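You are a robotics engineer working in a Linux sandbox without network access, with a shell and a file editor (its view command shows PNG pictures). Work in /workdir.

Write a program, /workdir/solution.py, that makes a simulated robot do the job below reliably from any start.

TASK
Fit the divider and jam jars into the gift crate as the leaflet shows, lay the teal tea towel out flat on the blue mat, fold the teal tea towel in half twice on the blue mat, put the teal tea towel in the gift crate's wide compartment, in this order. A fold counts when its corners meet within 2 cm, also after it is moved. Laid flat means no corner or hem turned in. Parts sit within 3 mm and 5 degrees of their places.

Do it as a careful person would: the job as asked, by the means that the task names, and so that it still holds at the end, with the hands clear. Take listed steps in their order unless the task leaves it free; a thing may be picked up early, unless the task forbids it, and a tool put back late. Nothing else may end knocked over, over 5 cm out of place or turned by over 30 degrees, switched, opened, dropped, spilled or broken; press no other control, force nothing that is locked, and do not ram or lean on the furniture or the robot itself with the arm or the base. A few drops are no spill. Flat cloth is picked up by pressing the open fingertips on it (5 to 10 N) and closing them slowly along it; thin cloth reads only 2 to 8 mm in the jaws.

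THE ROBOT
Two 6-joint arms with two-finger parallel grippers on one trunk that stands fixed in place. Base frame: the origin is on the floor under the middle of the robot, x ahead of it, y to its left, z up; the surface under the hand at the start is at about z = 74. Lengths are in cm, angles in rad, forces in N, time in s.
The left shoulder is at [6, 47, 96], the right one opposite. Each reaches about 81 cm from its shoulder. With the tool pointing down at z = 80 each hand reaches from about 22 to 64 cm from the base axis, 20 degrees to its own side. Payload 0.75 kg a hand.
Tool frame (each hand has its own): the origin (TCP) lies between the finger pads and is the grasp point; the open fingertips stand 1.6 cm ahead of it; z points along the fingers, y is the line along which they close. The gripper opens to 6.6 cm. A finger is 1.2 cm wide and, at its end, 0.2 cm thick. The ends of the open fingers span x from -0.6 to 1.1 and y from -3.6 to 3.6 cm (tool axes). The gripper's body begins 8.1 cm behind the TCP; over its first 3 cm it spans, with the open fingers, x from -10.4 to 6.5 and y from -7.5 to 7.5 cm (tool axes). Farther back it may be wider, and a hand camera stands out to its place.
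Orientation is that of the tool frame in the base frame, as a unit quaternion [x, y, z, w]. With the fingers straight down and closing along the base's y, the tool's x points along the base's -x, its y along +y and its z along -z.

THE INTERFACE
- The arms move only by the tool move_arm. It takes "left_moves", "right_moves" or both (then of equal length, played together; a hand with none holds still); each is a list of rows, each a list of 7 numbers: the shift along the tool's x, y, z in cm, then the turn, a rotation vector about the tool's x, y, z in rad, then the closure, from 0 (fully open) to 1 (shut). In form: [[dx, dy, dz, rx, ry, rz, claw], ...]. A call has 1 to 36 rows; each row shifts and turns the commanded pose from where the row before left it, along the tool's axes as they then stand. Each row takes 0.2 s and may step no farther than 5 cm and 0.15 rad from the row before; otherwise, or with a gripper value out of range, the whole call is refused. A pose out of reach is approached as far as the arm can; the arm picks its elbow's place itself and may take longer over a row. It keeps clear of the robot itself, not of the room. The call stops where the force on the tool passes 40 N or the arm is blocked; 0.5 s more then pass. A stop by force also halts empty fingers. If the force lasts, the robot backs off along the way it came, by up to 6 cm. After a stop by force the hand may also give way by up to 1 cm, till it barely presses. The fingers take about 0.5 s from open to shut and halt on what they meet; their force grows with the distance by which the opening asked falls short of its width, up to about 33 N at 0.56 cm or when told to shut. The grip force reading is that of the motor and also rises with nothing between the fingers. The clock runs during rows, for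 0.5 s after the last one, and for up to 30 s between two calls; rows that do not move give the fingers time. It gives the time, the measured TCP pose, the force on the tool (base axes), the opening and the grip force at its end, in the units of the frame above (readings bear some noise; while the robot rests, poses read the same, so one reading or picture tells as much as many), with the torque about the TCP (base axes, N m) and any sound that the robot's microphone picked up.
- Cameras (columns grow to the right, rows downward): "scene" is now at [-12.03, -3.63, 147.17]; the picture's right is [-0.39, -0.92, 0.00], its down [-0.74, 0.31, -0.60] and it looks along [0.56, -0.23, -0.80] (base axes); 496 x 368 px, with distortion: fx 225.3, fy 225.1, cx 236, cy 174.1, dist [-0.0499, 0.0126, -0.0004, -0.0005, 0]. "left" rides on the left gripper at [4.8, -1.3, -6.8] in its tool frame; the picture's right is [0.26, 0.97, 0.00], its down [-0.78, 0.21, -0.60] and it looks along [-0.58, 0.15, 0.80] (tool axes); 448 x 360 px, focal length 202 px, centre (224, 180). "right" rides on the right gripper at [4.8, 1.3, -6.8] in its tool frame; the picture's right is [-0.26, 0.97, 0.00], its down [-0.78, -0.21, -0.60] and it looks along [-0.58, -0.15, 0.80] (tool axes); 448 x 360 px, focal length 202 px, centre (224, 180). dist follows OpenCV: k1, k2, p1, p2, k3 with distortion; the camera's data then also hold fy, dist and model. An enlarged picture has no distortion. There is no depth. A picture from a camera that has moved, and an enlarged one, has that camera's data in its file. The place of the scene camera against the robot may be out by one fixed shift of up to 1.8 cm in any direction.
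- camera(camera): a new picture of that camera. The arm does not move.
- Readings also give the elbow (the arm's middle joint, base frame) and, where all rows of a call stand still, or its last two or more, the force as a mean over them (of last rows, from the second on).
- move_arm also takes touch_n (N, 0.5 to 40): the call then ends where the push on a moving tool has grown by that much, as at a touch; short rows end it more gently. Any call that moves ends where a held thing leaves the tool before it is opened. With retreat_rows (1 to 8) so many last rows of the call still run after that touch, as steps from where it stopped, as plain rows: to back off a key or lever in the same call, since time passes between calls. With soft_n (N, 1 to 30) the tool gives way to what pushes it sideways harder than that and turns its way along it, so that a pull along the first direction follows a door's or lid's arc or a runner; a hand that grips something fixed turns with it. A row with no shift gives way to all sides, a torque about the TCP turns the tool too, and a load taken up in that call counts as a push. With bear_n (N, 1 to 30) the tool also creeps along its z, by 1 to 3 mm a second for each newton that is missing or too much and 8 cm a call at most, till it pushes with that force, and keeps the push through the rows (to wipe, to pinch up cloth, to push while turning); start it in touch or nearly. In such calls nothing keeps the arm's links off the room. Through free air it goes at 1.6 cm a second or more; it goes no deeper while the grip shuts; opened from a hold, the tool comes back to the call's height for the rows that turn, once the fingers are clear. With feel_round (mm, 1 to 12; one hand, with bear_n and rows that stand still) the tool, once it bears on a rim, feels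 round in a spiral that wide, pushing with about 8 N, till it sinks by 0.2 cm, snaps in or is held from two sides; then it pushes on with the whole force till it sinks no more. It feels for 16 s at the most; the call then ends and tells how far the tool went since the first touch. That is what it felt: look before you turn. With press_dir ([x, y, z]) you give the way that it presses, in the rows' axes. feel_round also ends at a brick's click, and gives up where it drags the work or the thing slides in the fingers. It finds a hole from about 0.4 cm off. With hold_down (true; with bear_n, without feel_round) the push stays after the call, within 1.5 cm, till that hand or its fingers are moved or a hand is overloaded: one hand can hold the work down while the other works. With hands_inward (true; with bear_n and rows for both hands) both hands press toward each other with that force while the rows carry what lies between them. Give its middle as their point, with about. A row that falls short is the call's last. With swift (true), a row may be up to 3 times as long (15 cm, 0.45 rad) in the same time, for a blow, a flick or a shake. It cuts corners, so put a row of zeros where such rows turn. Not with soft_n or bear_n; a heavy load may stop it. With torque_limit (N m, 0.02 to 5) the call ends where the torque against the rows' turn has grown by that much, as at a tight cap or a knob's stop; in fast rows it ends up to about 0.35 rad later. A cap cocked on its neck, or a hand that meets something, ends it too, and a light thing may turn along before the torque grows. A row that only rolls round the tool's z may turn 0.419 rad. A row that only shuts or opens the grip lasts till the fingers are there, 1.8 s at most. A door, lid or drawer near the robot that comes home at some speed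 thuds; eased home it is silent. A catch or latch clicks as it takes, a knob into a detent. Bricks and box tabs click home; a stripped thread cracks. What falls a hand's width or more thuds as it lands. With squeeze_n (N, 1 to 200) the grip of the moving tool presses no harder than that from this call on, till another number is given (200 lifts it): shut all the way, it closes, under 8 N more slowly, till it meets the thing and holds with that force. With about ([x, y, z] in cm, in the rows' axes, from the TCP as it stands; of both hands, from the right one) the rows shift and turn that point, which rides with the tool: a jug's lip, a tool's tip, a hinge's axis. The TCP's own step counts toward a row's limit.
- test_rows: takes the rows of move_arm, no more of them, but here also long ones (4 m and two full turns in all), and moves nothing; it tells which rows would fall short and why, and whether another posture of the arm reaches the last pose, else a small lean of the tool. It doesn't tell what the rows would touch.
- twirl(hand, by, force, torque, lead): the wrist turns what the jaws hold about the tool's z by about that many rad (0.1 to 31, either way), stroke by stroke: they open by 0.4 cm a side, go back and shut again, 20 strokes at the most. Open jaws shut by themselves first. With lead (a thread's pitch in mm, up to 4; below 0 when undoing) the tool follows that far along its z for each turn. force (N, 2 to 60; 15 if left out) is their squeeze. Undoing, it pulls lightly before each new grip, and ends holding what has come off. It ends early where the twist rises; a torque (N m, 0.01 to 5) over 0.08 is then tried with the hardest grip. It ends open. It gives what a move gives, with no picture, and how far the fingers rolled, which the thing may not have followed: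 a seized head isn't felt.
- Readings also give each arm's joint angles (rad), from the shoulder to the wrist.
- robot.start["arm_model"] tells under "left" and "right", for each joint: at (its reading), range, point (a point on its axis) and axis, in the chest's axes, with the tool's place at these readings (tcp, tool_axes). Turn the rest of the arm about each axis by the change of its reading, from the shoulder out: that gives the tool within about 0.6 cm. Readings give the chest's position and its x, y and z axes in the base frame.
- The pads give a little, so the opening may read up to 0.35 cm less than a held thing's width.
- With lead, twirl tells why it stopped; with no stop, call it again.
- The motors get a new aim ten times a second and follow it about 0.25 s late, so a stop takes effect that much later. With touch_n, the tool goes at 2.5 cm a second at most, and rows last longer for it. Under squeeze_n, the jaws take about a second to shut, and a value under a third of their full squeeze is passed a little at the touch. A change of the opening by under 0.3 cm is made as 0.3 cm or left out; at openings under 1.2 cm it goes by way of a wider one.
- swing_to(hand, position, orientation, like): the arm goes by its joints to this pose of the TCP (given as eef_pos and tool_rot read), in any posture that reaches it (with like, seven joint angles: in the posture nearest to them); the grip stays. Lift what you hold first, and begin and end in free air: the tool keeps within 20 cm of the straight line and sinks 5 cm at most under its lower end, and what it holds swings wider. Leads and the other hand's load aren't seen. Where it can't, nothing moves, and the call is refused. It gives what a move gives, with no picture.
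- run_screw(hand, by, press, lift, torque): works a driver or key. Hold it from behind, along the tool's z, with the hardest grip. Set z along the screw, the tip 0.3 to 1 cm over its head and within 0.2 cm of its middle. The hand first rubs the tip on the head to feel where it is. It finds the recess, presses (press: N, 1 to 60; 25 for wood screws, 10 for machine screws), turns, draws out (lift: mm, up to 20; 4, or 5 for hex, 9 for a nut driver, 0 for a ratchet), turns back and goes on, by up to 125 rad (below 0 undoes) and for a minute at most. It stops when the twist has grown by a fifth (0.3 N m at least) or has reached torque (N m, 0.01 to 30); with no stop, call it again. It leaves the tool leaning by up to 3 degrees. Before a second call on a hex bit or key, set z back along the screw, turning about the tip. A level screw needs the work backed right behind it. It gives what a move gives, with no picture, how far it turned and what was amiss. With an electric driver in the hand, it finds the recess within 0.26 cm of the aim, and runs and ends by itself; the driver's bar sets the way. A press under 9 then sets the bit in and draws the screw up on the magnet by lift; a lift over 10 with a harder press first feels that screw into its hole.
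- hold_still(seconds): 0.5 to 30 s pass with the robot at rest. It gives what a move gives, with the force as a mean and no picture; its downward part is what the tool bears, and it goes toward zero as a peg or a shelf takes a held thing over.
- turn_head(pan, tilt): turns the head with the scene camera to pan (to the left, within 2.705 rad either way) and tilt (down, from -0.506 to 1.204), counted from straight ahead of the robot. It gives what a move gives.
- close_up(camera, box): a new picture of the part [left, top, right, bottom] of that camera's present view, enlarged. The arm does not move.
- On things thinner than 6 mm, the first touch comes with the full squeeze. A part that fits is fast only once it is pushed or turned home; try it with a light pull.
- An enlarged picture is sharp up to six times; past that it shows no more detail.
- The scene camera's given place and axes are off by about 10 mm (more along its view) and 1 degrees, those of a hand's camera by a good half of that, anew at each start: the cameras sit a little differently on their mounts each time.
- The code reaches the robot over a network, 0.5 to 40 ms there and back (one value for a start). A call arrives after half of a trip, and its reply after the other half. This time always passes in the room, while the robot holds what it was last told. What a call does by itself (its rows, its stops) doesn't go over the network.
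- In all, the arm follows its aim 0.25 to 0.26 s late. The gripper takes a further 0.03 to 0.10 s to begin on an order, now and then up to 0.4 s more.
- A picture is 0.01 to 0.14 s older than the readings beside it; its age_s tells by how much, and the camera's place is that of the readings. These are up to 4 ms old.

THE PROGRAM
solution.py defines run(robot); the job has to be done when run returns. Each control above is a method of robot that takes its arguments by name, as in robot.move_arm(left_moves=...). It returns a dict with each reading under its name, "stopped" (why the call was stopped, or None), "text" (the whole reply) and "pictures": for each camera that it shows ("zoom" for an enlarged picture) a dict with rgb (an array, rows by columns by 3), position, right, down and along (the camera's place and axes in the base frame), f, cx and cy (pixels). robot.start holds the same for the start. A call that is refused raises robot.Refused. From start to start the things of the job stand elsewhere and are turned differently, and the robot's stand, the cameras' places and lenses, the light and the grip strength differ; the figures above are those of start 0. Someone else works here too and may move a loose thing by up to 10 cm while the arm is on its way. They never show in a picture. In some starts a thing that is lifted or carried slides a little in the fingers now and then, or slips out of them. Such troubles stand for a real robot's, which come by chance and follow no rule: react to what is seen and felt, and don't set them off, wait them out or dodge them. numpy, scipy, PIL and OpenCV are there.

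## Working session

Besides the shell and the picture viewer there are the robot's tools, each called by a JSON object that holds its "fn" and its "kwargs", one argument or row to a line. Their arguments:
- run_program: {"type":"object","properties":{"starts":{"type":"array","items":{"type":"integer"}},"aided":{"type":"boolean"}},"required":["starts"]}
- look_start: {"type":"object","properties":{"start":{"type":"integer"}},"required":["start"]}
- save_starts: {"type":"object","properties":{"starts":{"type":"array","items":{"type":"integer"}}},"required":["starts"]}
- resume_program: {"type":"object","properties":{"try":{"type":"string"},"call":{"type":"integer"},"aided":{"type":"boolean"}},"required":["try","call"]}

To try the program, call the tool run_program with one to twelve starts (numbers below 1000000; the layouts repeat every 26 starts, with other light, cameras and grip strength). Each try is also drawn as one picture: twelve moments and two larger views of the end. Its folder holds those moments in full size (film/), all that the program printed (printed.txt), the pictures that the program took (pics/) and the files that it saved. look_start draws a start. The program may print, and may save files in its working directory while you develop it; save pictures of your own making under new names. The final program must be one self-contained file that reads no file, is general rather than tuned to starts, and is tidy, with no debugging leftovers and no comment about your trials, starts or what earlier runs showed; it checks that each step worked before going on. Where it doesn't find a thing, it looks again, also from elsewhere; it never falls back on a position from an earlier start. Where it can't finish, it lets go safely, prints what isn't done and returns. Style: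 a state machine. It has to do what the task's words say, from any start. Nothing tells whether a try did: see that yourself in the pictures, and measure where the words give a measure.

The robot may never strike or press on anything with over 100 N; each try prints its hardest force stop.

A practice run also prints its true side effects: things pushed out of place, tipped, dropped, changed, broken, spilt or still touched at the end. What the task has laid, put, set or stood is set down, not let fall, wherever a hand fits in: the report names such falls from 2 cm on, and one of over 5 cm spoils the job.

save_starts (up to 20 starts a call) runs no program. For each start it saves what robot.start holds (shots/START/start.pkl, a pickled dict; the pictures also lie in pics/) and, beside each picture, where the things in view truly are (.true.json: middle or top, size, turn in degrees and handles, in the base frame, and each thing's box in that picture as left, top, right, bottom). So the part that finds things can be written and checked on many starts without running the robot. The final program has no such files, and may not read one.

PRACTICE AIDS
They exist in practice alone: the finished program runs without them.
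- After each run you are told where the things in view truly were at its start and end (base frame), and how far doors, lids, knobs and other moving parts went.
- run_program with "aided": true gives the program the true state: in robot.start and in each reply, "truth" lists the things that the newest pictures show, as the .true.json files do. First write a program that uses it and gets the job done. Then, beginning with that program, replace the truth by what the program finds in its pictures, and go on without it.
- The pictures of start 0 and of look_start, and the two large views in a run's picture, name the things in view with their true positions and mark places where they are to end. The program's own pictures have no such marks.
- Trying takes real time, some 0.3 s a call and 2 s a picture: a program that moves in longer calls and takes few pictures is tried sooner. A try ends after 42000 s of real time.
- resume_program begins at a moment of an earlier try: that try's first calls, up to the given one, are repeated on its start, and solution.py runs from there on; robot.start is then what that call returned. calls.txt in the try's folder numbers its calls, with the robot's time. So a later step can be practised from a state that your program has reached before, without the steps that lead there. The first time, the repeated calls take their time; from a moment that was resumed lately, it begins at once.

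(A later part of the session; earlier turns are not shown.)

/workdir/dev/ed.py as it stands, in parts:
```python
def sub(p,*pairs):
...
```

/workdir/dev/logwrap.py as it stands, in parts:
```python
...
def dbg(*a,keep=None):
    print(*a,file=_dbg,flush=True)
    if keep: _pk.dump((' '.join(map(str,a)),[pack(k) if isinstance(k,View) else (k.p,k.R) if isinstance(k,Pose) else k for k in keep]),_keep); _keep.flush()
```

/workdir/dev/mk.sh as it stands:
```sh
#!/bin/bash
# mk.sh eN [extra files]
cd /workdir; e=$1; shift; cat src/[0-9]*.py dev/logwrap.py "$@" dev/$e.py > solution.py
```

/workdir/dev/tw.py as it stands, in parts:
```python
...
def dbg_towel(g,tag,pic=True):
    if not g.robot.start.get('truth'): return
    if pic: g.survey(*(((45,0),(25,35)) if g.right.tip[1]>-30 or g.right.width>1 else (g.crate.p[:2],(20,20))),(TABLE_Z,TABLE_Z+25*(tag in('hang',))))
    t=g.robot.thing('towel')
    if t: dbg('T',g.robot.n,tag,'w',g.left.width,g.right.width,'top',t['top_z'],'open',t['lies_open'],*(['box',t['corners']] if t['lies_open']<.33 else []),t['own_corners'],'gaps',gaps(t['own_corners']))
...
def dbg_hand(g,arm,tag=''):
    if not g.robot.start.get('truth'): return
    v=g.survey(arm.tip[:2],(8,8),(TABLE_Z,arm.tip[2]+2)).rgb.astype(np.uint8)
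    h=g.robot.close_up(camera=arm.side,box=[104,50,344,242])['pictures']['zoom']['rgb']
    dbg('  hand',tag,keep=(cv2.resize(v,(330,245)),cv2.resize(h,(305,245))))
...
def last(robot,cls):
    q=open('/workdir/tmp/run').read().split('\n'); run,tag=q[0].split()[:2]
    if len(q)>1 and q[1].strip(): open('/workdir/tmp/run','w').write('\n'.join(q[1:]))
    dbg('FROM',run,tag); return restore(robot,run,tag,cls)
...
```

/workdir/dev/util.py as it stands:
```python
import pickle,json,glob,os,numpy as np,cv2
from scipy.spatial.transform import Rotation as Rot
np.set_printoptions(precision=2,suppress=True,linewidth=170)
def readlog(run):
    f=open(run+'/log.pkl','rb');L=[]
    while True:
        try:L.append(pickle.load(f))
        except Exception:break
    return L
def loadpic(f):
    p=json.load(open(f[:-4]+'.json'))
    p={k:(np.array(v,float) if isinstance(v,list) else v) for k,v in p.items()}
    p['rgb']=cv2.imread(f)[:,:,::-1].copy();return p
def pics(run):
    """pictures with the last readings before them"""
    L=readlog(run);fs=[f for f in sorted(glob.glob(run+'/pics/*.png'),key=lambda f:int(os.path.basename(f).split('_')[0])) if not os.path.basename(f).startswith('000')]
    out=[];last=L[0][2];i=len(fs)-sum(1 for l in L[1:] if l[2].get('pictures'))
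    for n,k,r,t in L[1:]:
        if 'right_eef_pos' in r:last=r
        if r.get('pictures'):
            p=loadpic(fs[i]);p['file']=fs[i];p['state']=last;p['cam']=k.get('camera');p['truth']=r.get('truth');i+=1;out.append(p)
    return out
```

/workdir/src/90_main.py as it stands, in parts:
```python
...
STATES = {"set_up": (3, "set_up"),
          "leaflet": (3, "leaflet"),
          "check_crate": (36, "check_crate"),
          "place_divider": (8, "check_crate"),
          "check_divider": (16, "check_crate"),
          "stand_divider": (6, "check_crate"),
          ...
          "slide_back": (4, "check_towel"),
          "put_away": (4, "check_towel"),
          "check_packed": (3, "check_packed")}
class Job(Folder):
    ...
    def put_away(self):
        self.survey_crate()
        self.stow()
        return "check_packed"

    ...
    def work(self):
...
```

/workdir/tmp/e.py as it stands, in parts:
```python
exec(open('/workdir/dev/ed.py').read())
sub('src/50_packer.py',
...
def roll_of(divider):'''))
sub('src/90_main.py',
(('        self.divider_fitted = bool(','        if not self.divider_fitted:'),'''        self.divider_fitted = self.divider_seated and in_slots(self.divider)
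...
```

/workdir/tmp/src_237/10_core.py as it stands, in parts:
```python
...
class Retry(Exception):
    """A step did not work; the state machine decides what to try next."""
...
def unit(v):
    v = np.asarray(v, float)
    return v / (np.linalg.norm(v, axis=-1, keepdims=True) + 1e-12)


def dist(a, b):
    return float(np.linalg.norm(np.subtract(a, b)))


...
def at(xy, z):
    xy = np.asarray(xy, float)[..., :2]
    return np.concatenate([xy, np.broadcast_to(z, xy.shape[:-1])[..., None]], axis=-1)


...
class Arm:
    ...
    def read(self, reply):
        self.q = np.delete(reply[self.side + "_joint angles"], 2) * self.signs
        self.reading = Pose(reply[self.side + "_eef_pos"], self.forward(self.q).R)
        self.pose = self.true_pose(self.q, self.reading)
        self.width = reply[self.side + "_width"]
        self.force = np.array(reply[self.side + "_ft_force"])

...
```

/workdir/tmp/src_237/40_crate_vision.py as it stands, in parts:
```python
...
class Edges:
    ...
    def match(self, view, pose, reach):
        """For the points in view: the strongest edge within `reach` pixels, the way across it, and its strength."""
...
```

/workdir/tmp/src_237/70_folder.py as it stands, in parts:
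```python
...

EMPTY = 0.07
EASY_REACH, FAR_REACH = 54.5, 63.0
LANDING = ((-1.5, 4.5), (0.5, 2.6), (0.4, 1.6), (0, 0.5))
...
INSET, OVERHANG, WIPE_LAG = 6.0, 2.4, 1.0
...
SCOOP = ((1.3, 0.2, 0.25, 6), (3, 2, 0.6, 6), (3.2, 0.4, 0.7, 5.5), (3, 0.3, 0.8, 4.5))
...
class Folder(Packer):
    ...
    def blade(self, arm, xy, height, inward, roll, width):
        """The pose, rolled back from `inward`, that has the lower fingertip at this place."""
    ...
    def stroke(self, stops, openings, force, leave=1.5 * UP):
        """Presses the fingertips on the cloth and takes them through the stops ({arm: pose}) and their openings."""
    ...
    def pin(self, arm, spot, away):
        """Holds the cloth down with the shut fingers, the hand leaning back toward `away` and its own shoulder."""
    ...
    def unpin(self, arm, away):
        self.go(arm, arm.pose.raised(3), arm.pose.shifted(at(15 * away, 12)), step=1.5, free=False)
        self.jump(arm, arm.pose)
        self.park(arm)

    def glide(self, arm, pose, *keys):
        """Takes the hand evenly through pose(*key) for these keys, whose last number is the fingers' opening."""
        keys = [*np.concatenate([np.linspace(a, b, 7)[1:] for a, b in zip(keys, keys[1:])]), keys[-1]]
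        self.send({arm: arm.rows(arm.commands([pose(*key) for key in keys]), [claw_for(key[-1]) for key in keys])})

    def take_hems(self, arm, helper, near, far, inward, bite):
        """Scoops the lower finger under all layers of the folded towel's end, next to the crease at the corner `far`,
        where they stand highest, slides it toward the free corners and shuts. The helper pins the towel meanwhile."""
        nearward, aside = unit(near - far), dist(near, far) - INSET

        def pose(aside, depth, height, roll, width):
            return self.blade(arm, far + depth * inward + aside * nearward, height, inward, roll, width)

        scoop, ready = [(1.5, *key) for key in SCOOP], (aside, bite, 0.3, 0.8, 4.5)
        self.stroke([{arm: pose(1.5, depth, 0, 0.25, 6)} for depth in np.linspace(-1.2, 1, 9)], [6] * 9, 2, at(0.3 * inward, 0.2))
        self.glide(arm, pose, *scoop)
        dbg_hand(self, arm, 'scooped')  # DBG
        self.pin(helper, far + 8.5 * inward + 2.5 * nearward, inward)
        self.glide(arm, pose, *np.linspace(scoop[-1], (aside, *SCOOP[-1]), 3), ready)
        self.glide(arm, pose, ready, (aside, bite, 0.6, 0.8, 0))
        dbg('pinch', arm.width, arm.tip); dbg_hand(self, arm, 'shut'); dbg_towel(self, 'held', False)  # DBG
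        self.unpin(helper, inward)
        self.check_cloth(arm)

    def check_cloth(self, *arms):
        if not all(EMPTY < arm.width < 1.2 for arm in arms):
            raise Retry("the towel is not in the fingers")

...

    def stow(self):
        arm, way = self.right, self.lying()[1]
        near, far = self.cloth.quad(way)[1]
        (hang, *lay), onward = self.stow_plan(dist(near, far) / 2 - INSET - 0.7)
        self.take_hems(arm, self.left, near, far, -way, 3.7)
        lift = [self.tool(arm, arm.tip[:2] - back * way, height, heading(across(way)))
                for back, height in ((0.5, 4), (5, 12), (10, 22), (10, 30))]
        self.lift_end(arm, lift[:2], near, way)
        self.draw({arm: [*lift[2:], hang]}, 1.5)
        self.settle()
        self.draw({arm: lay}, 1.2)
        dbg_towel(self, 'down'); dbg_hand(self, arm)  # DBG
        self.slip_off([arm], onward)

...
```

View /workdir/tmp/m.png

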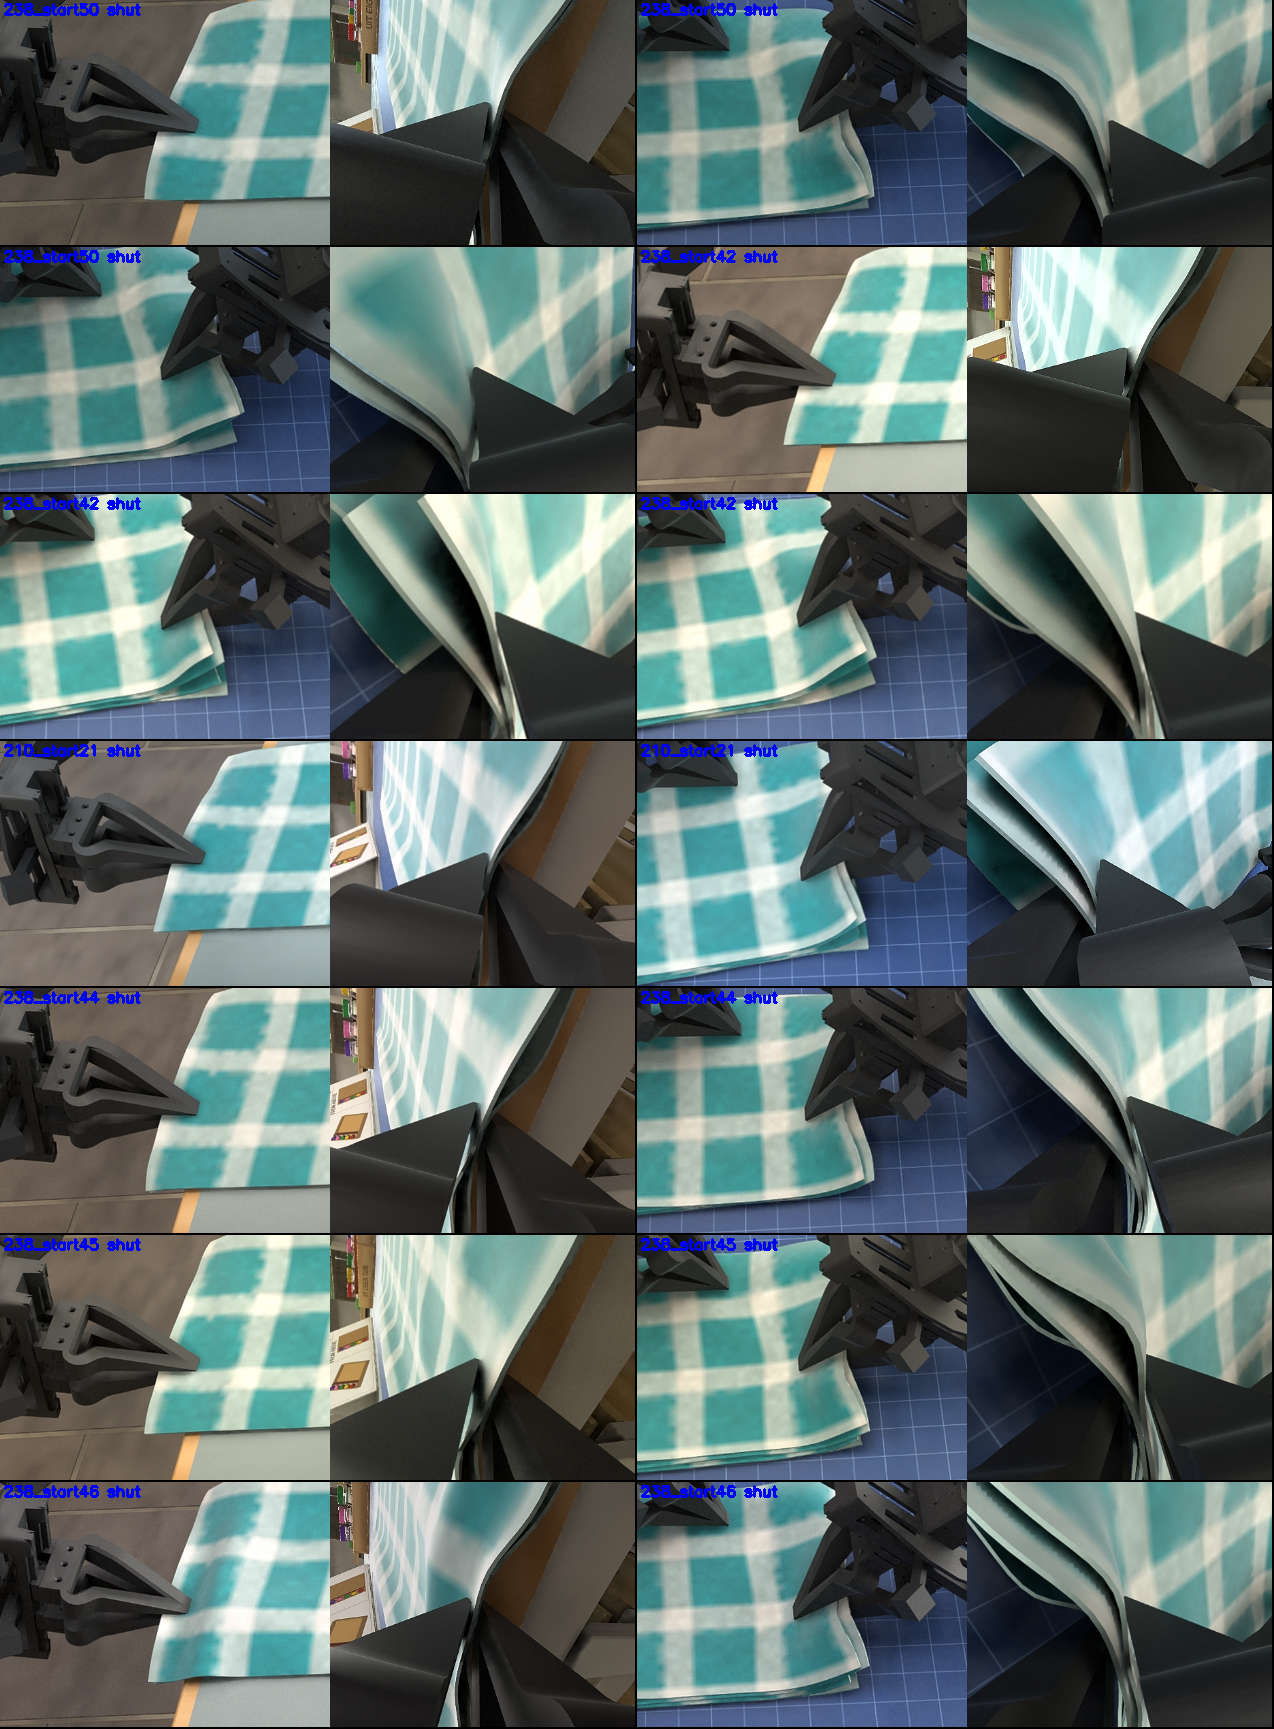

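```bash
cd /workdir && cat > dev/wd2.py <<'E'
import glob,re,sys
sys.path.insert(0,'dev')
from util import readlog
rows=[]
for d in sorted(glob.glob('runs/*/dbg.txt'),key=lambda s:int(s.split('/')[1].split('_')[0])):
    if int(d.split('/')[1].split('_')[0])<185: continue
    L=open(d).read().split('\n'); n=None; log=None
    for l in L:
        m=re.match(r'T (\d+) held w (\S+) (\S+)',l)
        if m: n=int(m.group(1)) if float(m.group(3))<1 else None
        m=re.match(r'\s+behind (\S+)',l)
        if m and n:
            try: log=log or readlog(d[:-8])
            except Exception as e: continue
            rows.append((log[n][2]['right_width'],d.split('/')[1],m.group(1),' '.join('%s%.2f'%(log[k][0][0],log[k][2].get('right_width',-1)) for k in range(n-3,min(n+6,len(log)))),log[n][2]['right_finger_force'])); n=None
for r in sorted(rows)[:26]: print(*r)
E
python3 dev/wd2.py
```

```text
Traceback (most recent call last):
  File "/workdir/dev/wd2.py", line 15, in <module>
    rows.append((log[n][2]['right_width'],d.split('/')[1],m.group(1),' '.join('%s%.2f'%(log[k][0][0],log[k][2].get('right_width',-1)) for k in range(n-3,min(n+6,len(log)))),log[n][2]['right_finger_force'])); n=None
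                 ~~~~~~~~~^^^^^^^^^^^^^^^
KeyError: 'right_width'
```

```bash
cd /workdir && cat > dev/wd2.py <<'E'
import glob,re,sys
sys.path.insert(0,'dev')
from util import readlog
rows=[]
for d in sorted(glob.glob('runs/*/dbg.txt'),key=lambda s:int(s.split('/')[1].split('_')[0])):
    if int(d.split('/')[1].split('_')[0])<185: continue
    L=open(d).read().split('\n'); n=None; log=None
    for l in L:
        m=re.match(r'T (\d+) held w (\S+) (\S+)',l)
        if m: n=int(m.group(1)) if float(m.group(3))<1 else None; w=float(m.group(3))
        m=re.match(r'\s+behind (\S+)',l)
        if m and n:
            try: log=log or readlog(d[:-8])
            except Exception as e: continue
            rows.append((w,d.split('/')[1],m.group(1),' '.join('%s%.2f/%.0f'%(log[k][0][0],log[k][2]['right_width'],log[k][2]['right_finger_force']) for k in range(n-3,min(n+7,len(log))) if 'right_width' in log[k][2]))); n=None
for r in sorted(rows)[:22]: print(*r)
E
python3 dev/wd2.py
```

```text
0.0 185_start13 0.05 m0.00/23 m0.00/23 m0.00/23 s0.00/23 m0.00/23 m0.00/23
0.0 185_start15 0.02 m0.00/24 m0.00/24 m0.00/24 s0.00/24 m0.00/24 m0.00/24
0.0 185_start16 0.00 m0.00/18 m0.00/18 m0.00/18 s0.00/18 m0.00/18 m0.00/18
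0.0 185_start16 0.93 m0.00/18 m0.00/18 m0.00/18 s0.00/17 m0.00/18 m0.00/18
0.0 185_start17 0.00 m0.00/26 m0.00/25 m0.00/26 s0.00/26 m0.00/26 m0.00/26
0.0 185_start19 0.00 m0.00/25 m0.00/25 m0.00/25 s0.00/25 m0.00/25 m0.00/25
0.0 185_start22 0.00 m0.00/24 m0.00/24 m0.00/24 s0.00/24 m0.00/24 m0.00/24
0.0 185_start9 0.01 m0.00/15 m0.00/16 m0.00/16 s0.00/16 m0.00/16 m0.00/16
0.0 187_start22 0.16 m0.00/24 m0.00/24 m0.00/24 s0.00/23 m0.00/24 m0.00/24
0.0 188_start17 0.27 m0.00/26 m0.00/26 m0.00/26 s0.00/26 m0.00/26 m0.00/26
0.0 189_start1 0.18 m0.00/18 m0.00/19 m0.00/18 s0.00/18 m0.00/18 m0.00/18
0.0 189_start10 0.00 m0.00/24 m0.00/24 m0.00/24 s0.00/23 m0.00/24 m0.00/24
0.0 189_start14 0.21 m0.00/26 m0.00/25 m0.00/26 s0.00/26 m0.00/26 m0.00/26
0.0 189_start14 0.84 m0.00/25 m0.00/25 m0.00/26 s0.00/26 m0.00/25 m0.00/25
0.0 189_start14 0.84 m0.00/26 m0.00/26 m0.00/26 s0.00/26 m0.00/25 m0.00/26
0.0 189_start16 0.12 m0.00/18 m0.00/18 m0.00/18 s0.00/18 m0.00/18 m0.00/18
0.0 189_start17 0.31 m0.00/26 m0.00/26 m0.00/26 s0.00/26 m0.00/26 m0.00/26
0.0 189_start17 0.33 m0.00/26 m0.00/25 m0.00/26 s0.00/26 m0.00/26 m0.00/25
0.0 189_start17 0.37 m0.00/26 m0.00/26 m0.00/26 s0.00/26 m0.00/26 m0.00/26
0.0 189_start17 0.38 m0.00/26 m0.00/26 m0.00/26 s0.00/26 m0.00/26 m0.00/26
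0.0 189_start18 0.13 m0.00/17 m0.00/17 m0.00/17 s0.00/17 m0.00/17 m0.00/17
0.0 189_start20 0.18 m0.00/25 m0.00/26 m0.00/26 s0.00/25 m0.00/25 m0.00/26
```

```bash
cd /workdir && sed -i 's/if float(m.group(3))<1 else/if 0.1<float(m.group(3))<1 else/' dev/wd2.py && python3 dev/wd2.py
```

```text
0.29 185_start17 0.52 m4.54/0 m0.29/30 m0.29/30 s0.29/31 m0.29/30 m0.29/30
0.32 238_start42 0.69 m4.64/0 m0.32/32 m0.32/32 s0.32/31 m0.32/31 m0.29/30
0.34 185_start17 0.94 m4.49/0 m0.34/33 m0.34/33 s0.34/33 m0.34/33 m0.27/34
0.34 210_start21 0.33 m4.39/0 m0.34/33 m0.34/33 s0.34/34 m0.34/34 m0.29/33
0.34 238_start50 0.78 m4.42/0 m0.34/31 m0.34/31 s0.34/31 m0.34/31 m0.27/30
0.35 185_start22 0.00 m4.38/0 m0.35/33 m0.35/33 s0.35/33 m0.35/33 m0.35/33
0.36 189_start10 0.00 m4.41/0 m0.36/33 m0.36/33 s0.36/32 m0.36/33 m0.36/33
0.37 210_start20 0.00 m4.46/0 m0.37/31 m0.40/32 s0.40/31 m0.40/31 m0.31/29
0.37 210_start7 0.00 m4.67/0 m0.37/31 m0.37/31 s0.37/31 m0.37/31 m0.36/31
0.37 219_start38 0.00 m4.45/0 m0.37/24 m0.37/24 s0.37/24 m0.37/24 m0.34/24
0.38 189_start25 0.00 m4.62/0 m0.38/31 m0.38/31 s0.38/30 m0.38/31 m0.32/29
0.38 215_start35 0.00 m4.54/0 m0.38/32 m0.38/32 s0.38/32 m0.38/32 m0.32/30
0.38 238_start42 0.00 m4.41/0 m0.38/33 m0.38/33 s0.38/33 m0.38/33 m0.35/33
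0.38 238_start43 0.00 m4.54/0 m0.38/26 m0.38/27 s0.38/27 m0.38/27 m0.35/26
0.39 210_start1 0.00 m4.47/0 m0.39/17 m0.39/16 s0.39/17 m0.39/17 m0.37/16
0.39 210_start10 0.00 m4.50/0 m0.39/33 m0.39/33 s0.39/33 m0.39/34 m0.33/33
0.39 210_start17 0.00 m4.40/0 m0.39/25 m0.39/26 s0.39/26 m0.39/25 m0.36/24
0.39 215_start48 0.00 m4.42/0 m0.39/24 m0.39/24 s0.39/24 m0.39/24 m0.34/22
0.4 205_start15 0.00 m4.41/0 m0.40/29 m0.40/29 s0.40/29 m0.40/29 m0.34/27
0.4 238_start33 0.00 m4.62/0 m0.40/32 m0.40/32 s0.40/32 m0.40/32 m0.35/30
0.4 238_start39 0.00 m4.39/0 m0.40/25 m0.41/24 s0.41/24 m0.41/25 m0.35/23
0.41 185_start13 0.00 m4.49/0 m0.41/32 m0.41/32 s0.41/32 m0.41/33 m0.34/30
```

```bash
cd /workdir && python3 - <<'E'
exec(open('/workdir/dev/ed.py').read())
sub('src/70_folder.py',
("""        self.unpin(helper, inward)
        self.check_cloth(arm)
""","""        missed = wary and arm.width < FOUR_LAYERS
        if missed:
            self.glide(arm, pose, (aside, bite, 0.6, 0.8, 0), ready, (aside, -2, 0.3, 0.8, 4.5), (aside, -3, 6, 0.6, 4.5))
        self.unpin(helper, inward)
        if missed:
            raise Retry("the fingers missed a layer of the towel")
        self.check_cloth(arm)
"""),
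("def take_hems(self, arm, helper, near, far, inward, bite):","def take_hems(self, arm, helper, near, far, inward, bite, wary):"),
("EMPTY = 0.07\n","EMPTY, FOUR_LAYERS = 0.07, 0.355\n"),
("near, far, -way, 3.7)","near, far, -way, 3.7, getattr(self, 'wary', 1))"),
("((0.5, 4), (5, 12), (10, 22), (10, 30))","((0.5, 3.5), (4, 5.5), (6, 12), (10, 22), (10, 30))"),
)
E
bash dev/mk.sh res dev/tw.py; printf "238_start50 295\n238_start50 295 g.wary=0\n" > tmp/run
```

```text
(no output)
```

{"fn": "resume_program", "kwargs": {
  "try": "238_start50",
  "call": 295,
  "aided": true
}}

```text
start 50: the program ran to its end; ended at 522 s after 52 calls; force stops 0; side effects: none; picture: runs/243_start50/film.png
truly, at the start (base frame, cm): crate divider middle [42.5, -45.4, 77.0], turned 170.0 degrees; strawberry jam jar middle [30.1, -47.9, 78.0], turned 170.0 degrees; quince jam jar middle [35.7, -53.2, 78.0], turned 170.0 degrees; gooseberry jam jar middle [31.6, -39.0, 78.0], turned 170.0 degrees; rhubarb jam jar middle [38.7, -35.9, 78.0], turned 170.0 degrees; blackberry jam jar middle [37.2, -44.5, 78.0], turned 170.0 degrees; teal tea towel middle [44.4, 20.1, 75.5], its own corners [[58.6, 8.6, 74.1], [65.0, 24.5, 74.1], [26.1, 13.7, 74.1], [36.8, 6.8, 74.1]], 37% lying open; blue mat top [45.0, -7.0, 74.0], turned -90.0 degrees; gift crate middle [40.0, -45.0, 76.1], turned 170.0 degrees
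truly, at the end (base frame, cm): crate divider middle [47.8, -46.6, 77.0], turned 170.0 degrees; strawberry jam jar middle [53.1, -36.8, 78.0], turned 174.0 degrees; quince jam jar middle [52.0, -42.1, 78.0], turned 170.0 degrees; gooseberry jam jar middle [51.3, -47.3, 78.0], turned 170.0 degrees; rhubarb jam jar middle [50.4, -52.6, 78.0], turned 170.0 degrees; blackberry jam jar middle [49.3, -57.7, 78.0], turned 170.0 degrees; teal tea towel middle [36.4, -45.3, 75.3], its own corners [[27.4, -54.5, 75.2], [27.5, -55.3, 75.1], [27.5, -54.5, 74.8], [27.7, -54.5, 74.7]], 25% lying open; blue mat top [45.0, -7.0, 74.0], turned -90.0 degrees; gift crate's wide compartment top [36.7, -44.7, 74.6], turned 170.0 degrees; gift crate middle [40.3, -45.3, 76.1], turned 170.0 degrees
Done.
```

{"fn": "resume_program", "kwargs": {
  "try": "238_start50",
  "call": 295,
  "aided": true
}}

```text
start 50: the program ran to its end; ended at 519 s after 49 calls; force stops 0; side effects: none; picture: runs/244_start50/film.png
truly, at the start (base frame, cm): crate divider middle [42.5, -45.4, 77.0], turned 170.0 degrees; strawberry jam jar middle [30.1, -47.9, 78.0], turned 170.0 degrees; quince jam jar middle [35.7, -53.2, 78.0], turned 170.0 degrees; gooseberry jam jar middle [31.6, -39.0, 78.0], turned 170.0 degrees; rhubarb jam jar middle [38.7, -35.9, 78.0], turned 170.0 degrees; blackberry jam jar middle [37.2, -44.5, 78.0], turned 170.0 degrees; teal tea towel middle [44.4, 20.1, 75.5], its own corners [[58.6, 8.6, 74.1], [65.0, 24.5, 74.1], [26.1, 13.7, 74.1], [36.8, 6.8, 74.1]], 37% lying open; blue mat top [45.0, -7.0, 74.0], turned -90.0 degrees; gift crate middle [40.0, -45.0, 76.1], turned 170.0 degrees
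truly, at the end (base frame, cm): crate divider middle [47.8, -46.6, 77.0], turned 170.0 degrees; strawberry jam jar middle [53.1, -36.8, 78.0], turned 174.0 degrees; quince jam jar middle [52.0, -42.1, 78.0], turned 170.0 degrees; gooseberry jam jar middle [51.3, -47.3, 78.0], turned 170.0 degrees; rhubarb jam jar middle [50.4, -52.6, 78.0], turned 170.0 degrees; blackberry jam jar middle [49.3, -57.7, 78.0], turned 170.0 degrees; teal tea towel middle [36.8, -44.8, 74.9], its own corners [[27.7, -54.5, 75.2], [27.4, -54.7, 75.0], [27.7, -54.2, 74.8], [27.4, -54.0, 74.7]], 26% lying open; blue mat top [45.0, -7.0, 74.0], turned -90.0 degrees; gift crate's wide compartment top [36.7, -44.7, 74.6], turned 170.0 degrees; gift crate middle [40.2, -45.3, 76.1], turned 170.0 degrees
Done.
```

```bash
cd /workdir && for r in 243 244; do grep -E "^T|pinch 0|behind|RETRY" runs/${r}_*/dbg.txt | sed -E 's/box.*gaps/gaps/' | cut -c1-150; echo; done
```

```text
T 3 see w 1.53 2.52 top 75.7 open 0.26 gaps [0.4, 0.4, 0.6, 0.7, 0.6, 0.5]
pinch 0.44 [36.59 -2.23 75.18]
T 23 held w 0.0 0.44 top 78.1 open 0.25 gaps [0.4, 1.5, 2.3, 0.9, 1.0, 2.1]
  behind 0.00
T 28 lifted w 0.0 0.37 top 83.8 open 0.18 gaps [0.4, 3.3, 4.0, 1.0, 0.8, 3.9]
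T 34 hang w 0.0 0.37 top 109.1 open 0.07 gaps [0.7, 5.1, 5.7, 1.2, 0.7, 6.0]
T 36 down w 0.0 0.54 top 80.2 open 0.23 gaps [0.8, 3.8, 5.1, 2.0, 1.4, 5.7]
T 49 stowed w 0.0 6.6 top 77.9 open 0.25 gaps [0.8, 0.2, 0.6, 0.9, 0.4, 0.9]
T local [[11.1, 11.3, 1.2], [10.8, 12.1, 1.1], [11.0, 11.3, 0.8], [10.8, 11.2, 0.7], [12.0, -10.4, 2.2], [10.8, 12.1, 1.1], [-4.0, 10.9, 0.7], [-4.1, 

T 3 see w 1.53 2.52 top 75.7 open 0.26 gaps [0.4, 0.4, 0.6, 0.7, 0.6, 0.5]
pinch 0.41 [36.51 -2.53 75.06]
T 23 held w 0.0 0.41 top 77.9 open 0.25 gaps [0.2, 1.5, 2.4, 1.1, 1.0, 2.3]
  behind 0.00
T 28 lifted w 0.0 0.34 top 83.6 open 0.19 gaps [0.2, 1.6, 2.7, 1.2, 1.2, 2.7]
T 34 hang w 0.0 0.34 top 109.0 open 0.07 gaps [0.2, 1.9, 3.1, 1.3, 1.2, 3.1]
T 36 down w 0.0 0.48 top 79.9 open 0.24 gaps [0.5, 2.1, 3.7, 1.4, 1.7, 3.3]
T 46 stowed w 0.0 2.52 top 76.7 open 0.26 gaps [0.4, 0.4, 0.8, 0.6, 0.5, 0.8]
T local [[10.8, 11.2, 1.2], [11.0, 11.5, 1.0], [10.8, 10.9, 0.8], [11.1, 10.8, 0.7], [12.2, -10.8, 1.9], [11.0, 11.5, 1.0], [-5.3, 10.8, 0.8], [-4.6, 
```

```bash
cd /workdir && cat dev/util.py | head -20; sed -n 296,318p runs/238_start50/calls.txt | cut -c1-100; cat > dev/hy.py <<'E'
def run(robot):
    import glob,os,sys; sys.path.insert(0,'/workdir/dev'); from util import readlog
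    A=open('/workdir/tmp/run').readline().split(); path='/workdir/runs/'+A[0]
    class Hy:
        def __init__(s):
            s.L=readlog(path); s.n=int(A[1]); s.start=robot.start; s.Refused=robot.Refused
            fs=[f for f in sorted(glob.glob(path+'/pics/*.png'),key=lambda f:int(os.path.basename(f).split('_')[0])) if not os.path.basename(f).startswith('000')]
            ns=[n for n,l in enumerate(s.L) if n and l[2].get('pictures')]; s.files=dict(zip(ns,fs[len(fs)-len(ns):]))
        def __getattr__(s,name):
            def f(**k):
                s.n+=1
                if s.n>int(A[2]): return getattr(robot,name)(**k)
                assert s.L[s.n][0]==name,(s.n,name)
                r=dict(s.L[s.n][2])
                if r.get('pictures'): r['pictures']={c:dict(p,rgb=cv2.imread(s.files[s.n])[:,:,::-1].copy()) for c,p in r['pictures'].items()}
                return r
            return f
    g,g.first_state=last(Hy(),Job); g.visits=dict.fromkeys(STATES,0)
    g.once='once' in A; [exec(a,globals(),dict(g=g)) for a in A if '=' in a]; g.work()
E
bash dev/mk.sh hy dev/tw.py; grep -E "STATE|held" runs/238_start42/dbg.txt | cut -c1-40 | tail -8
```

```text
import pickle,json,glob,os,numpy as np,cv2
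from scipy.spatial.transform import Rotation as Rot
np.set_printoptions(precision=2,suppress=True,linewidth=170)
def readlog(run):
    f=open(run+'/log.pkl','rb');L=[]
    while True:
        try:L.append(pickle.load(f))
        except Exception:break
    return L
def loadpic(f):
    p=json.load(open(f[:-4]+'.json'))
    p={k:(np.array(v,float) if isinstance(v,list) else v) for k,v in p.items()}
    p['rgb']=cv2.imread(f)[:,:,::-1].copy();return p
def pics(run):
    """pictures with the last readings before them"""
    L=readlog(run);fs=[f for f in sorted(glob.glob(run+'/pics/*.png'),key=lambda f:int(os.path.basename(f).split('_')[0])) if not os.path.basename(f).startswith('000')]
    out=[];last=L[0][2];i=len(fs)-sum(1 for l in L[1:] if l[2].get('pictures'))
    for n,k,r,t in L[1:]:
        if 'right_eef_pos' in r:last=r
        if r.get('pictures'):
296 443.0 s move_arm
297 443.0 s close_up
298 443.1 s close_up
299 447.8 s move_arm
300 447.8 s close_up
301 448.8 s move_arm
302 452.5 s move_arm
303 453.3 s swing_to
304 453.3 s close_up
305 453.3 s close_up
306 458.2 s move_arm
307 458.2 s close_up
308 458.2 s close_up
309 462.7 s move_arm
310 464.0 s move_arm
311 466.1 s move_arm
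312 470.4 s move_arm
313 472.4 s move_arm
314 472.4 s close_up
315 472.4 s close_up
316 475.8 s move_arm
317 476.5 s swing_to
318 481.2 s move_arm
STATE slide_back 292
STATE check_towel 299
STATE put_away 302
T 322 held w 0.0 0.32 top 77.8 open 0.26
STATE check_towel 332
STATE put_away 335
T 355 held w 0.0 0.38 top 78.6 open 0.25
STATE check_packed 372
```

```bash
cd /workdir && printf "238_start50 292 315\n238_start50 292 315 g.wary=0\n" > tmp/run
```

```text
(no output)
```

{"fn": "resume_program", "kwargs": {
  "try": "238_start50",
  "call": 315,
  "aided": true
}}

```text
start 50: the program ran to its end; ended at 566 s after 53 calls; force stops 0; side effects: none; picture: runs/245_start50/film.png
truly, at the start (base frame, cm): crate divider middle [42.5, -45.4, 77.0], turned 170.0 degrees; strawberry jam jar middle [30.1, -47.9, 78.0], turned 170.0 degrees; quince jam jar middle [35.7, -53.2, 78.0], turned 170.0 degrees; gooseberry jam jar middle [31.6, -39.0, 78.0], turned 170.0 degrees; rhubarb jam jar middle [38.7, -35.9, 78.0], turned 170.0 degrees; blackberry jam jar middle [37.2, -44.5, 78.0], turned 170.0 degrees; teal tea towel middle [44.4, 20.1, 75.5], its own corners [[58.6, 8.6, 74.1], [65.0, 24.5, 74.1], [26.1, 13.7, 74.1], [36.8, 6.8, 74.1]], 37% lying open; blue mat top [45.0, -7.0, 74.0], turned -90.0 degrees; gift crate middle [40.0, -45.0, 76.1], turned 170.0 degrees
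truly, at the end (base frame, cm): crate divider middle [47.8, -46.6, 77.0], turned 170.0 degrees; strawberry jam jar middle [53.1, -36.8, 78.0], turned 174.0 degrees; quince jam jar middle [52.0, -42.1, 78.0], turned 170.0 degrees; gooseberry jam jar middle [51.3, -47.3, 78.0], turned 170.0 degrees; rhubarb jam jar middle [50.4, -52.6, 78.0], turned 170.0 degrees; blackberry jam jar middle [49.3, -57.7, 78.0], turned 170.0 degrees; teal tea towel middle [36.6, -45.2, 75.0], its own corners [[27.2, -54.6, 75.2], [27.1, -54.6, 75.0], [27.3, -54.3, 74.9], [27.0, -54.3, 74.7]], 26% lying open; blue mat top [45.0, -7.0, 74.0], turned -90.0 degrees; gift crate's wide compartment top [36.7, -44.7, 74.6], turned 170.0 degrees; gift crate middle [40.2, -45.3, 76.1], turned 170.0 degrees
put_away: the fingers missed a layer of the towel
Done.
```

{"fn": "resume_program", "kwargs": {
  "try": "238_start50",
  "call": 315,
  "aided": true
}}

```text
start 50: the program ran to its end; ended at 578 s after 59 calls; force stops 0; side effects: none; picture: runs/246_start50/film.png
truly, at the start (base frame, cm): crate divider middle [42.5, -45.4, 77.0], turned 170.0 degrees; strawberry jam jar middle [30.1, -47.9, 78.0], turned 170.0 degrees; quince jam jar middle [35.7, -53.2, 78.0], turned 170.0 degrees; gooseberry jam jar middle [31.6, -39.0, 78.0], turned 170.0 degrees; rhubarb jam jar middle [38.7, -35.9, 78.0], turned 170.0 degrees; blackberry jam jar middle [37.2, -44.5, 78.0], turned 170.0 degrees; teal tea towel middle [44.4, 20.1, 75.5], its own corners [[58.6, 8.6, 74.1], [65.0, 24.5, 74.1], [26.1, 13.7, 74.1], [36.8, 6.8, 74.1]], 37% lying open; blue mat top [45.0, -7.0, 74.0], turned -90.0 degrees; gift crate middle [40.0, -45.0, 76.1], turned 170.0 degrees
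truly, at the end (base frame, cm): crate divider middle [47.8, -46.6, 77.0], turned 170.0 degrees; strawberry jam jar middle [53.1, -36.8, 78.0], turned 174.0 degrees; quince jam jar middle [52.0, -42.1, 78.0], turned 170.0 degrees; gooseberry jam jar middle [51.3, -47.3, 78.0], turned 170.0 degrees; rhubarb jam jar middle [50.4, -52.6, 78.0], turned 170.0 degrees; blackberry jam jar middle [49.3, -57.7, 78.0], turned 170.0 degrees; teal tea towel middle [36.5, -45.4, 75.0], its own corners [[28.0, -55.3, 75.2], [27.9, -55.3, 75.0], [27.7, -55.4, 74.8], [25.9, -53.6, 74.7]], 27% lying open; blue mat top [45.0, -7.0, 74.0], turned -90.0 degrees; gift crate's wide compartment top [36.7, -44.7, 74.6], turned 170.0 degrees; gift crate middle [40.2, -45.3, 76.1], turned 170.0 degrees
put_away: the fingers missed a layer of the towel
Done.
```

```bash
cd /workdir && cat > dev/st.sh <<'E'
for r in "$@"; do for f in runs/${r}_*/dbg.txt; do echo $f; awk '/STATE put_away/{p=1} p' $f | grep -E "^T [0-9]|pinch 0|behind|RETRY|STOP" | sed -E 's/box.*gaps/gaps/' | cut -c1-150; done; done
E
bash dev/st.sh 245 246
```

```text
runs/245_start50/dbg.txt
pinch 0.34 [36.47 -2.43 75.12]
T 23 held w 0.0 0.34 top 78.0 open 0.25 gaps [0.4, 0.7, 1.6, 1.0, 1.2, 1.3]
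RETRY put_away the fingers missed a layer of the towel
T 30 see w 0.0 4.45 top 76.0 open 0.26 gaps [0.4, 0.4, 0.5, 0.8, 0.6, 0.5]
pinch 0.48 [36.68 -2.45 74.92]
T 50 held w 0.0 0.48 top 78.0 open 0.25 gaps [0.2, 0.9, 1.3, 1.0, 0.9, 1.3]
  behind 0.00
T 55 lifted w 0.0 0.34 top 83.7 open 0.19 gaps [0.2, 4.6, 5.3, 1.0, 1.0, 5.1]
T 61 hang w 0.0 0.34 top 108.9 open 0.06 gaps [0.4, 2.6, 3.1, 1.1, 0.8, 3.2]
T 63 down w 0.0 0.48 top 80.2 open 0.23 gaps [0.3, 1.4, 2.7, 1.2, 1.5, 2.4]
T 73 stowed w 0.0 2.55 top 76.5 open 0.26 gaps [0.2, 0.4, 0.6, 0.4, 0.4, 0.4]
runs/246_start50/dbg.txt
pinch 0.34 [36.47 -2.43 75.12]
T 23 held w 0.0 0.34 top 78.0 open 0.25 gaps [0.4, 0.7, 1.6, 1.0, 1.2, 1.3]
  behind 0.80
T 28 lifted w 0.0 0.27 top 83.8 open 0.24 gaps [0.3, 9.8, 13.5, 3.7, 4.0, 13.2]
RETRY put_away the fingers missed a layer of the towel
T 36 see w 0.0 2.52 top 76.7 open 0.26 gaps [0.3, 2.6, 1.9, 0.8, 0.9, 1.8]
pinch 0.44 [35.48 -2.93 75.12]
T 56 held w 0.0 0.44 top 78.3 open 0.25 gaps [0.3, 3.0, 3.4, 0.6, 0.8, 3.4]
  behind 0.00
T 61 lifted w 0.0 0.37 top 83.7 open 0.18 gaps [0.3, 3.4, 3.0, 0.4, 0.6, 3.3]
T 67 hang w 0.0 0.37 top 109.5 open 0.06 gaps [0.3, 3.3, 2.9, 0.3, 0.6, 3.3]
T 69 down w 0.0 0.48 top 80.3 open 0.24 gaps [0.2, 5.0, 5.1, 0.4, 0.6, 5.2]
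T 79 stowed w 0.0 2.48 top 76.5 open 0.27 gaps [0.2, 2.5, 2.7, 0.3, 0.5, 2.6]
```

```bash
cd /workdir && python3 - <<'E'
exec(open('/workdir/dev/ed.py').read())
sub('src/70_folder.py',
(("    def take_hems(","    def check_cloth("),'''    def take_hems(self, arm, helper, near, far, inward, thinnest):
        """Scoops the lower finger under all layers of the folded towel's end, next to the crease at the corner `far`,
        where they stand highest, slides it toward the free corners and shuts. The helper pins the towel meanwhile.
        If what the fingers hold is too thin for four layers, they draw out again."""
        nearward, aside = unit(near - far), dist(near, far) - INSET

        def pose(aside, depth, height, roll, width):
            return self.blade(arm, far + depth * inward + aside * nearward, height, inward, roll, width)

        scoop, ready, shut = [(1.5, *key) for key in SCOOP], (aside, 3.7, 0.3, 0.8, 4.5), (aside, 3.7, 0.6, 0.8, 0)
        self.stroke([{arm: pose(1.5, depth, 0, 0.25, 6)} for depth in np.linspace(-1.2, 1, 9)], [6] * 9, 2, at(0.3 * inward, 0.2))
        self.glide(arm, pose, *scoop)
        dbg_hand(self, arm, 'scooped')  # DBG
        self.pin(helper, far + 8.5 * inward + 2.5 * nearward, inward)
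        self.glide(arm, pose, *np.linspace(scoop[-1], (aside, *SCOOP[-1]), 3), ready)
        self.glide(arm, pose, ready, shut)
        dbg('pinch', arm.width, arm.tip); dbg_hand(self, arm, 'shut'); dbg_towel(self, 'held', False)  # DBG
        if arm.width < thinnest:
            self.glide(arm, pose, shut, ready, (aside, -2, 0.3, 0.8, 4.5), (aside, -3, 6, 0.6, 4.5))
        self.unpin(helper, inward)
        self.check_cloth(arm)

'''),
("EMPTY, FOUR_LAYERS = 0.07, 0.355\n","EMPTY, FOUR_LAYERS = 0.07, 0.395\n"),
("near, far, -way, 3.7, getattr(self, 'wary', 1))","near, far, -way, thinnest)"),
("def stow(self):","def stow(self, thinnest):"),
)
sub('src/90_main.py',("self.stow()",'self.stow(thinnest=FOUR_LAYERS - 0.02 * self.visits["put_away"])'),('"put_away": (4,','"put_away": (5,'))
E
cat src/30_rig.py | sed -n 1,200p | grep -n "def \|^[A-Z_]* =" | cut -c1-140; cat dev/full.py dev/sum.sh dev/final.sh
```

```text
5:FINGER = np.array([[-0.7, 0.0, 1.7], [1.0, 0.0, 1.7], [-0.7, 0.4, 1.7], [1.6, 0.0, -3], [1.6, 4.0, -3],
7:HAND_BODY = np.array([[x, side * y, z] for side in (-1, -0.5, 0, 0.5, 1) for x, y, z in (
10:LEAFLET_FRONT = 65.0
16:    def __init__(self, robot):
20:    def park(self, *arms, opening=None):
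21:        def route(arm):
31:    def look(self, arm):
37:    def survey(self, centre, half, z=(TABLE_Z, TABLE_Z)):
50:    def look_over(self, arm, xy):
60:    def search(self, find, centre, half, z=(TABLE_Z, TABLE_Z)):
67:    def aim_head(self, pan):
80:    def calibrate(self, arm):
106:    def recentre(self):
def run(robot):
    Job(_Log(robot)).work()
#!/bin/bash
for d in /workdir/runs/$1*; do echo -n "${d##*/}: "; grep -E "^STATE (spread|smooth|first|second|slide|put)|RETRY|SLIDE|STOP.*(force|block)|seated False|second look|^T [0-9]+ (see|stowed).*gaps \[[0-9]\.|stowed\?|^pinch 0" $d/dbg.txt | sed -E 's/^T [0-9]+ see.*gaps //; s/^T [0-9]+ stowed.*gaps/END/; s/STATE //; s/, /,/g; s/^pinch ([0-9.]+).*/w\1/' | cut -c1-70 | tr '\n' ';'; echo " jarF=$(grep -c 'jar False' $d/dbg.txt)"; done
#!/bin/bash
cd /workdir; cat src/[0-9]*.py | grep -v '# DBG' > solution.py; python3 -m py_compile solution.py; grep -n 'dbg\|\.share' solution.py; wc -l solution.py
```

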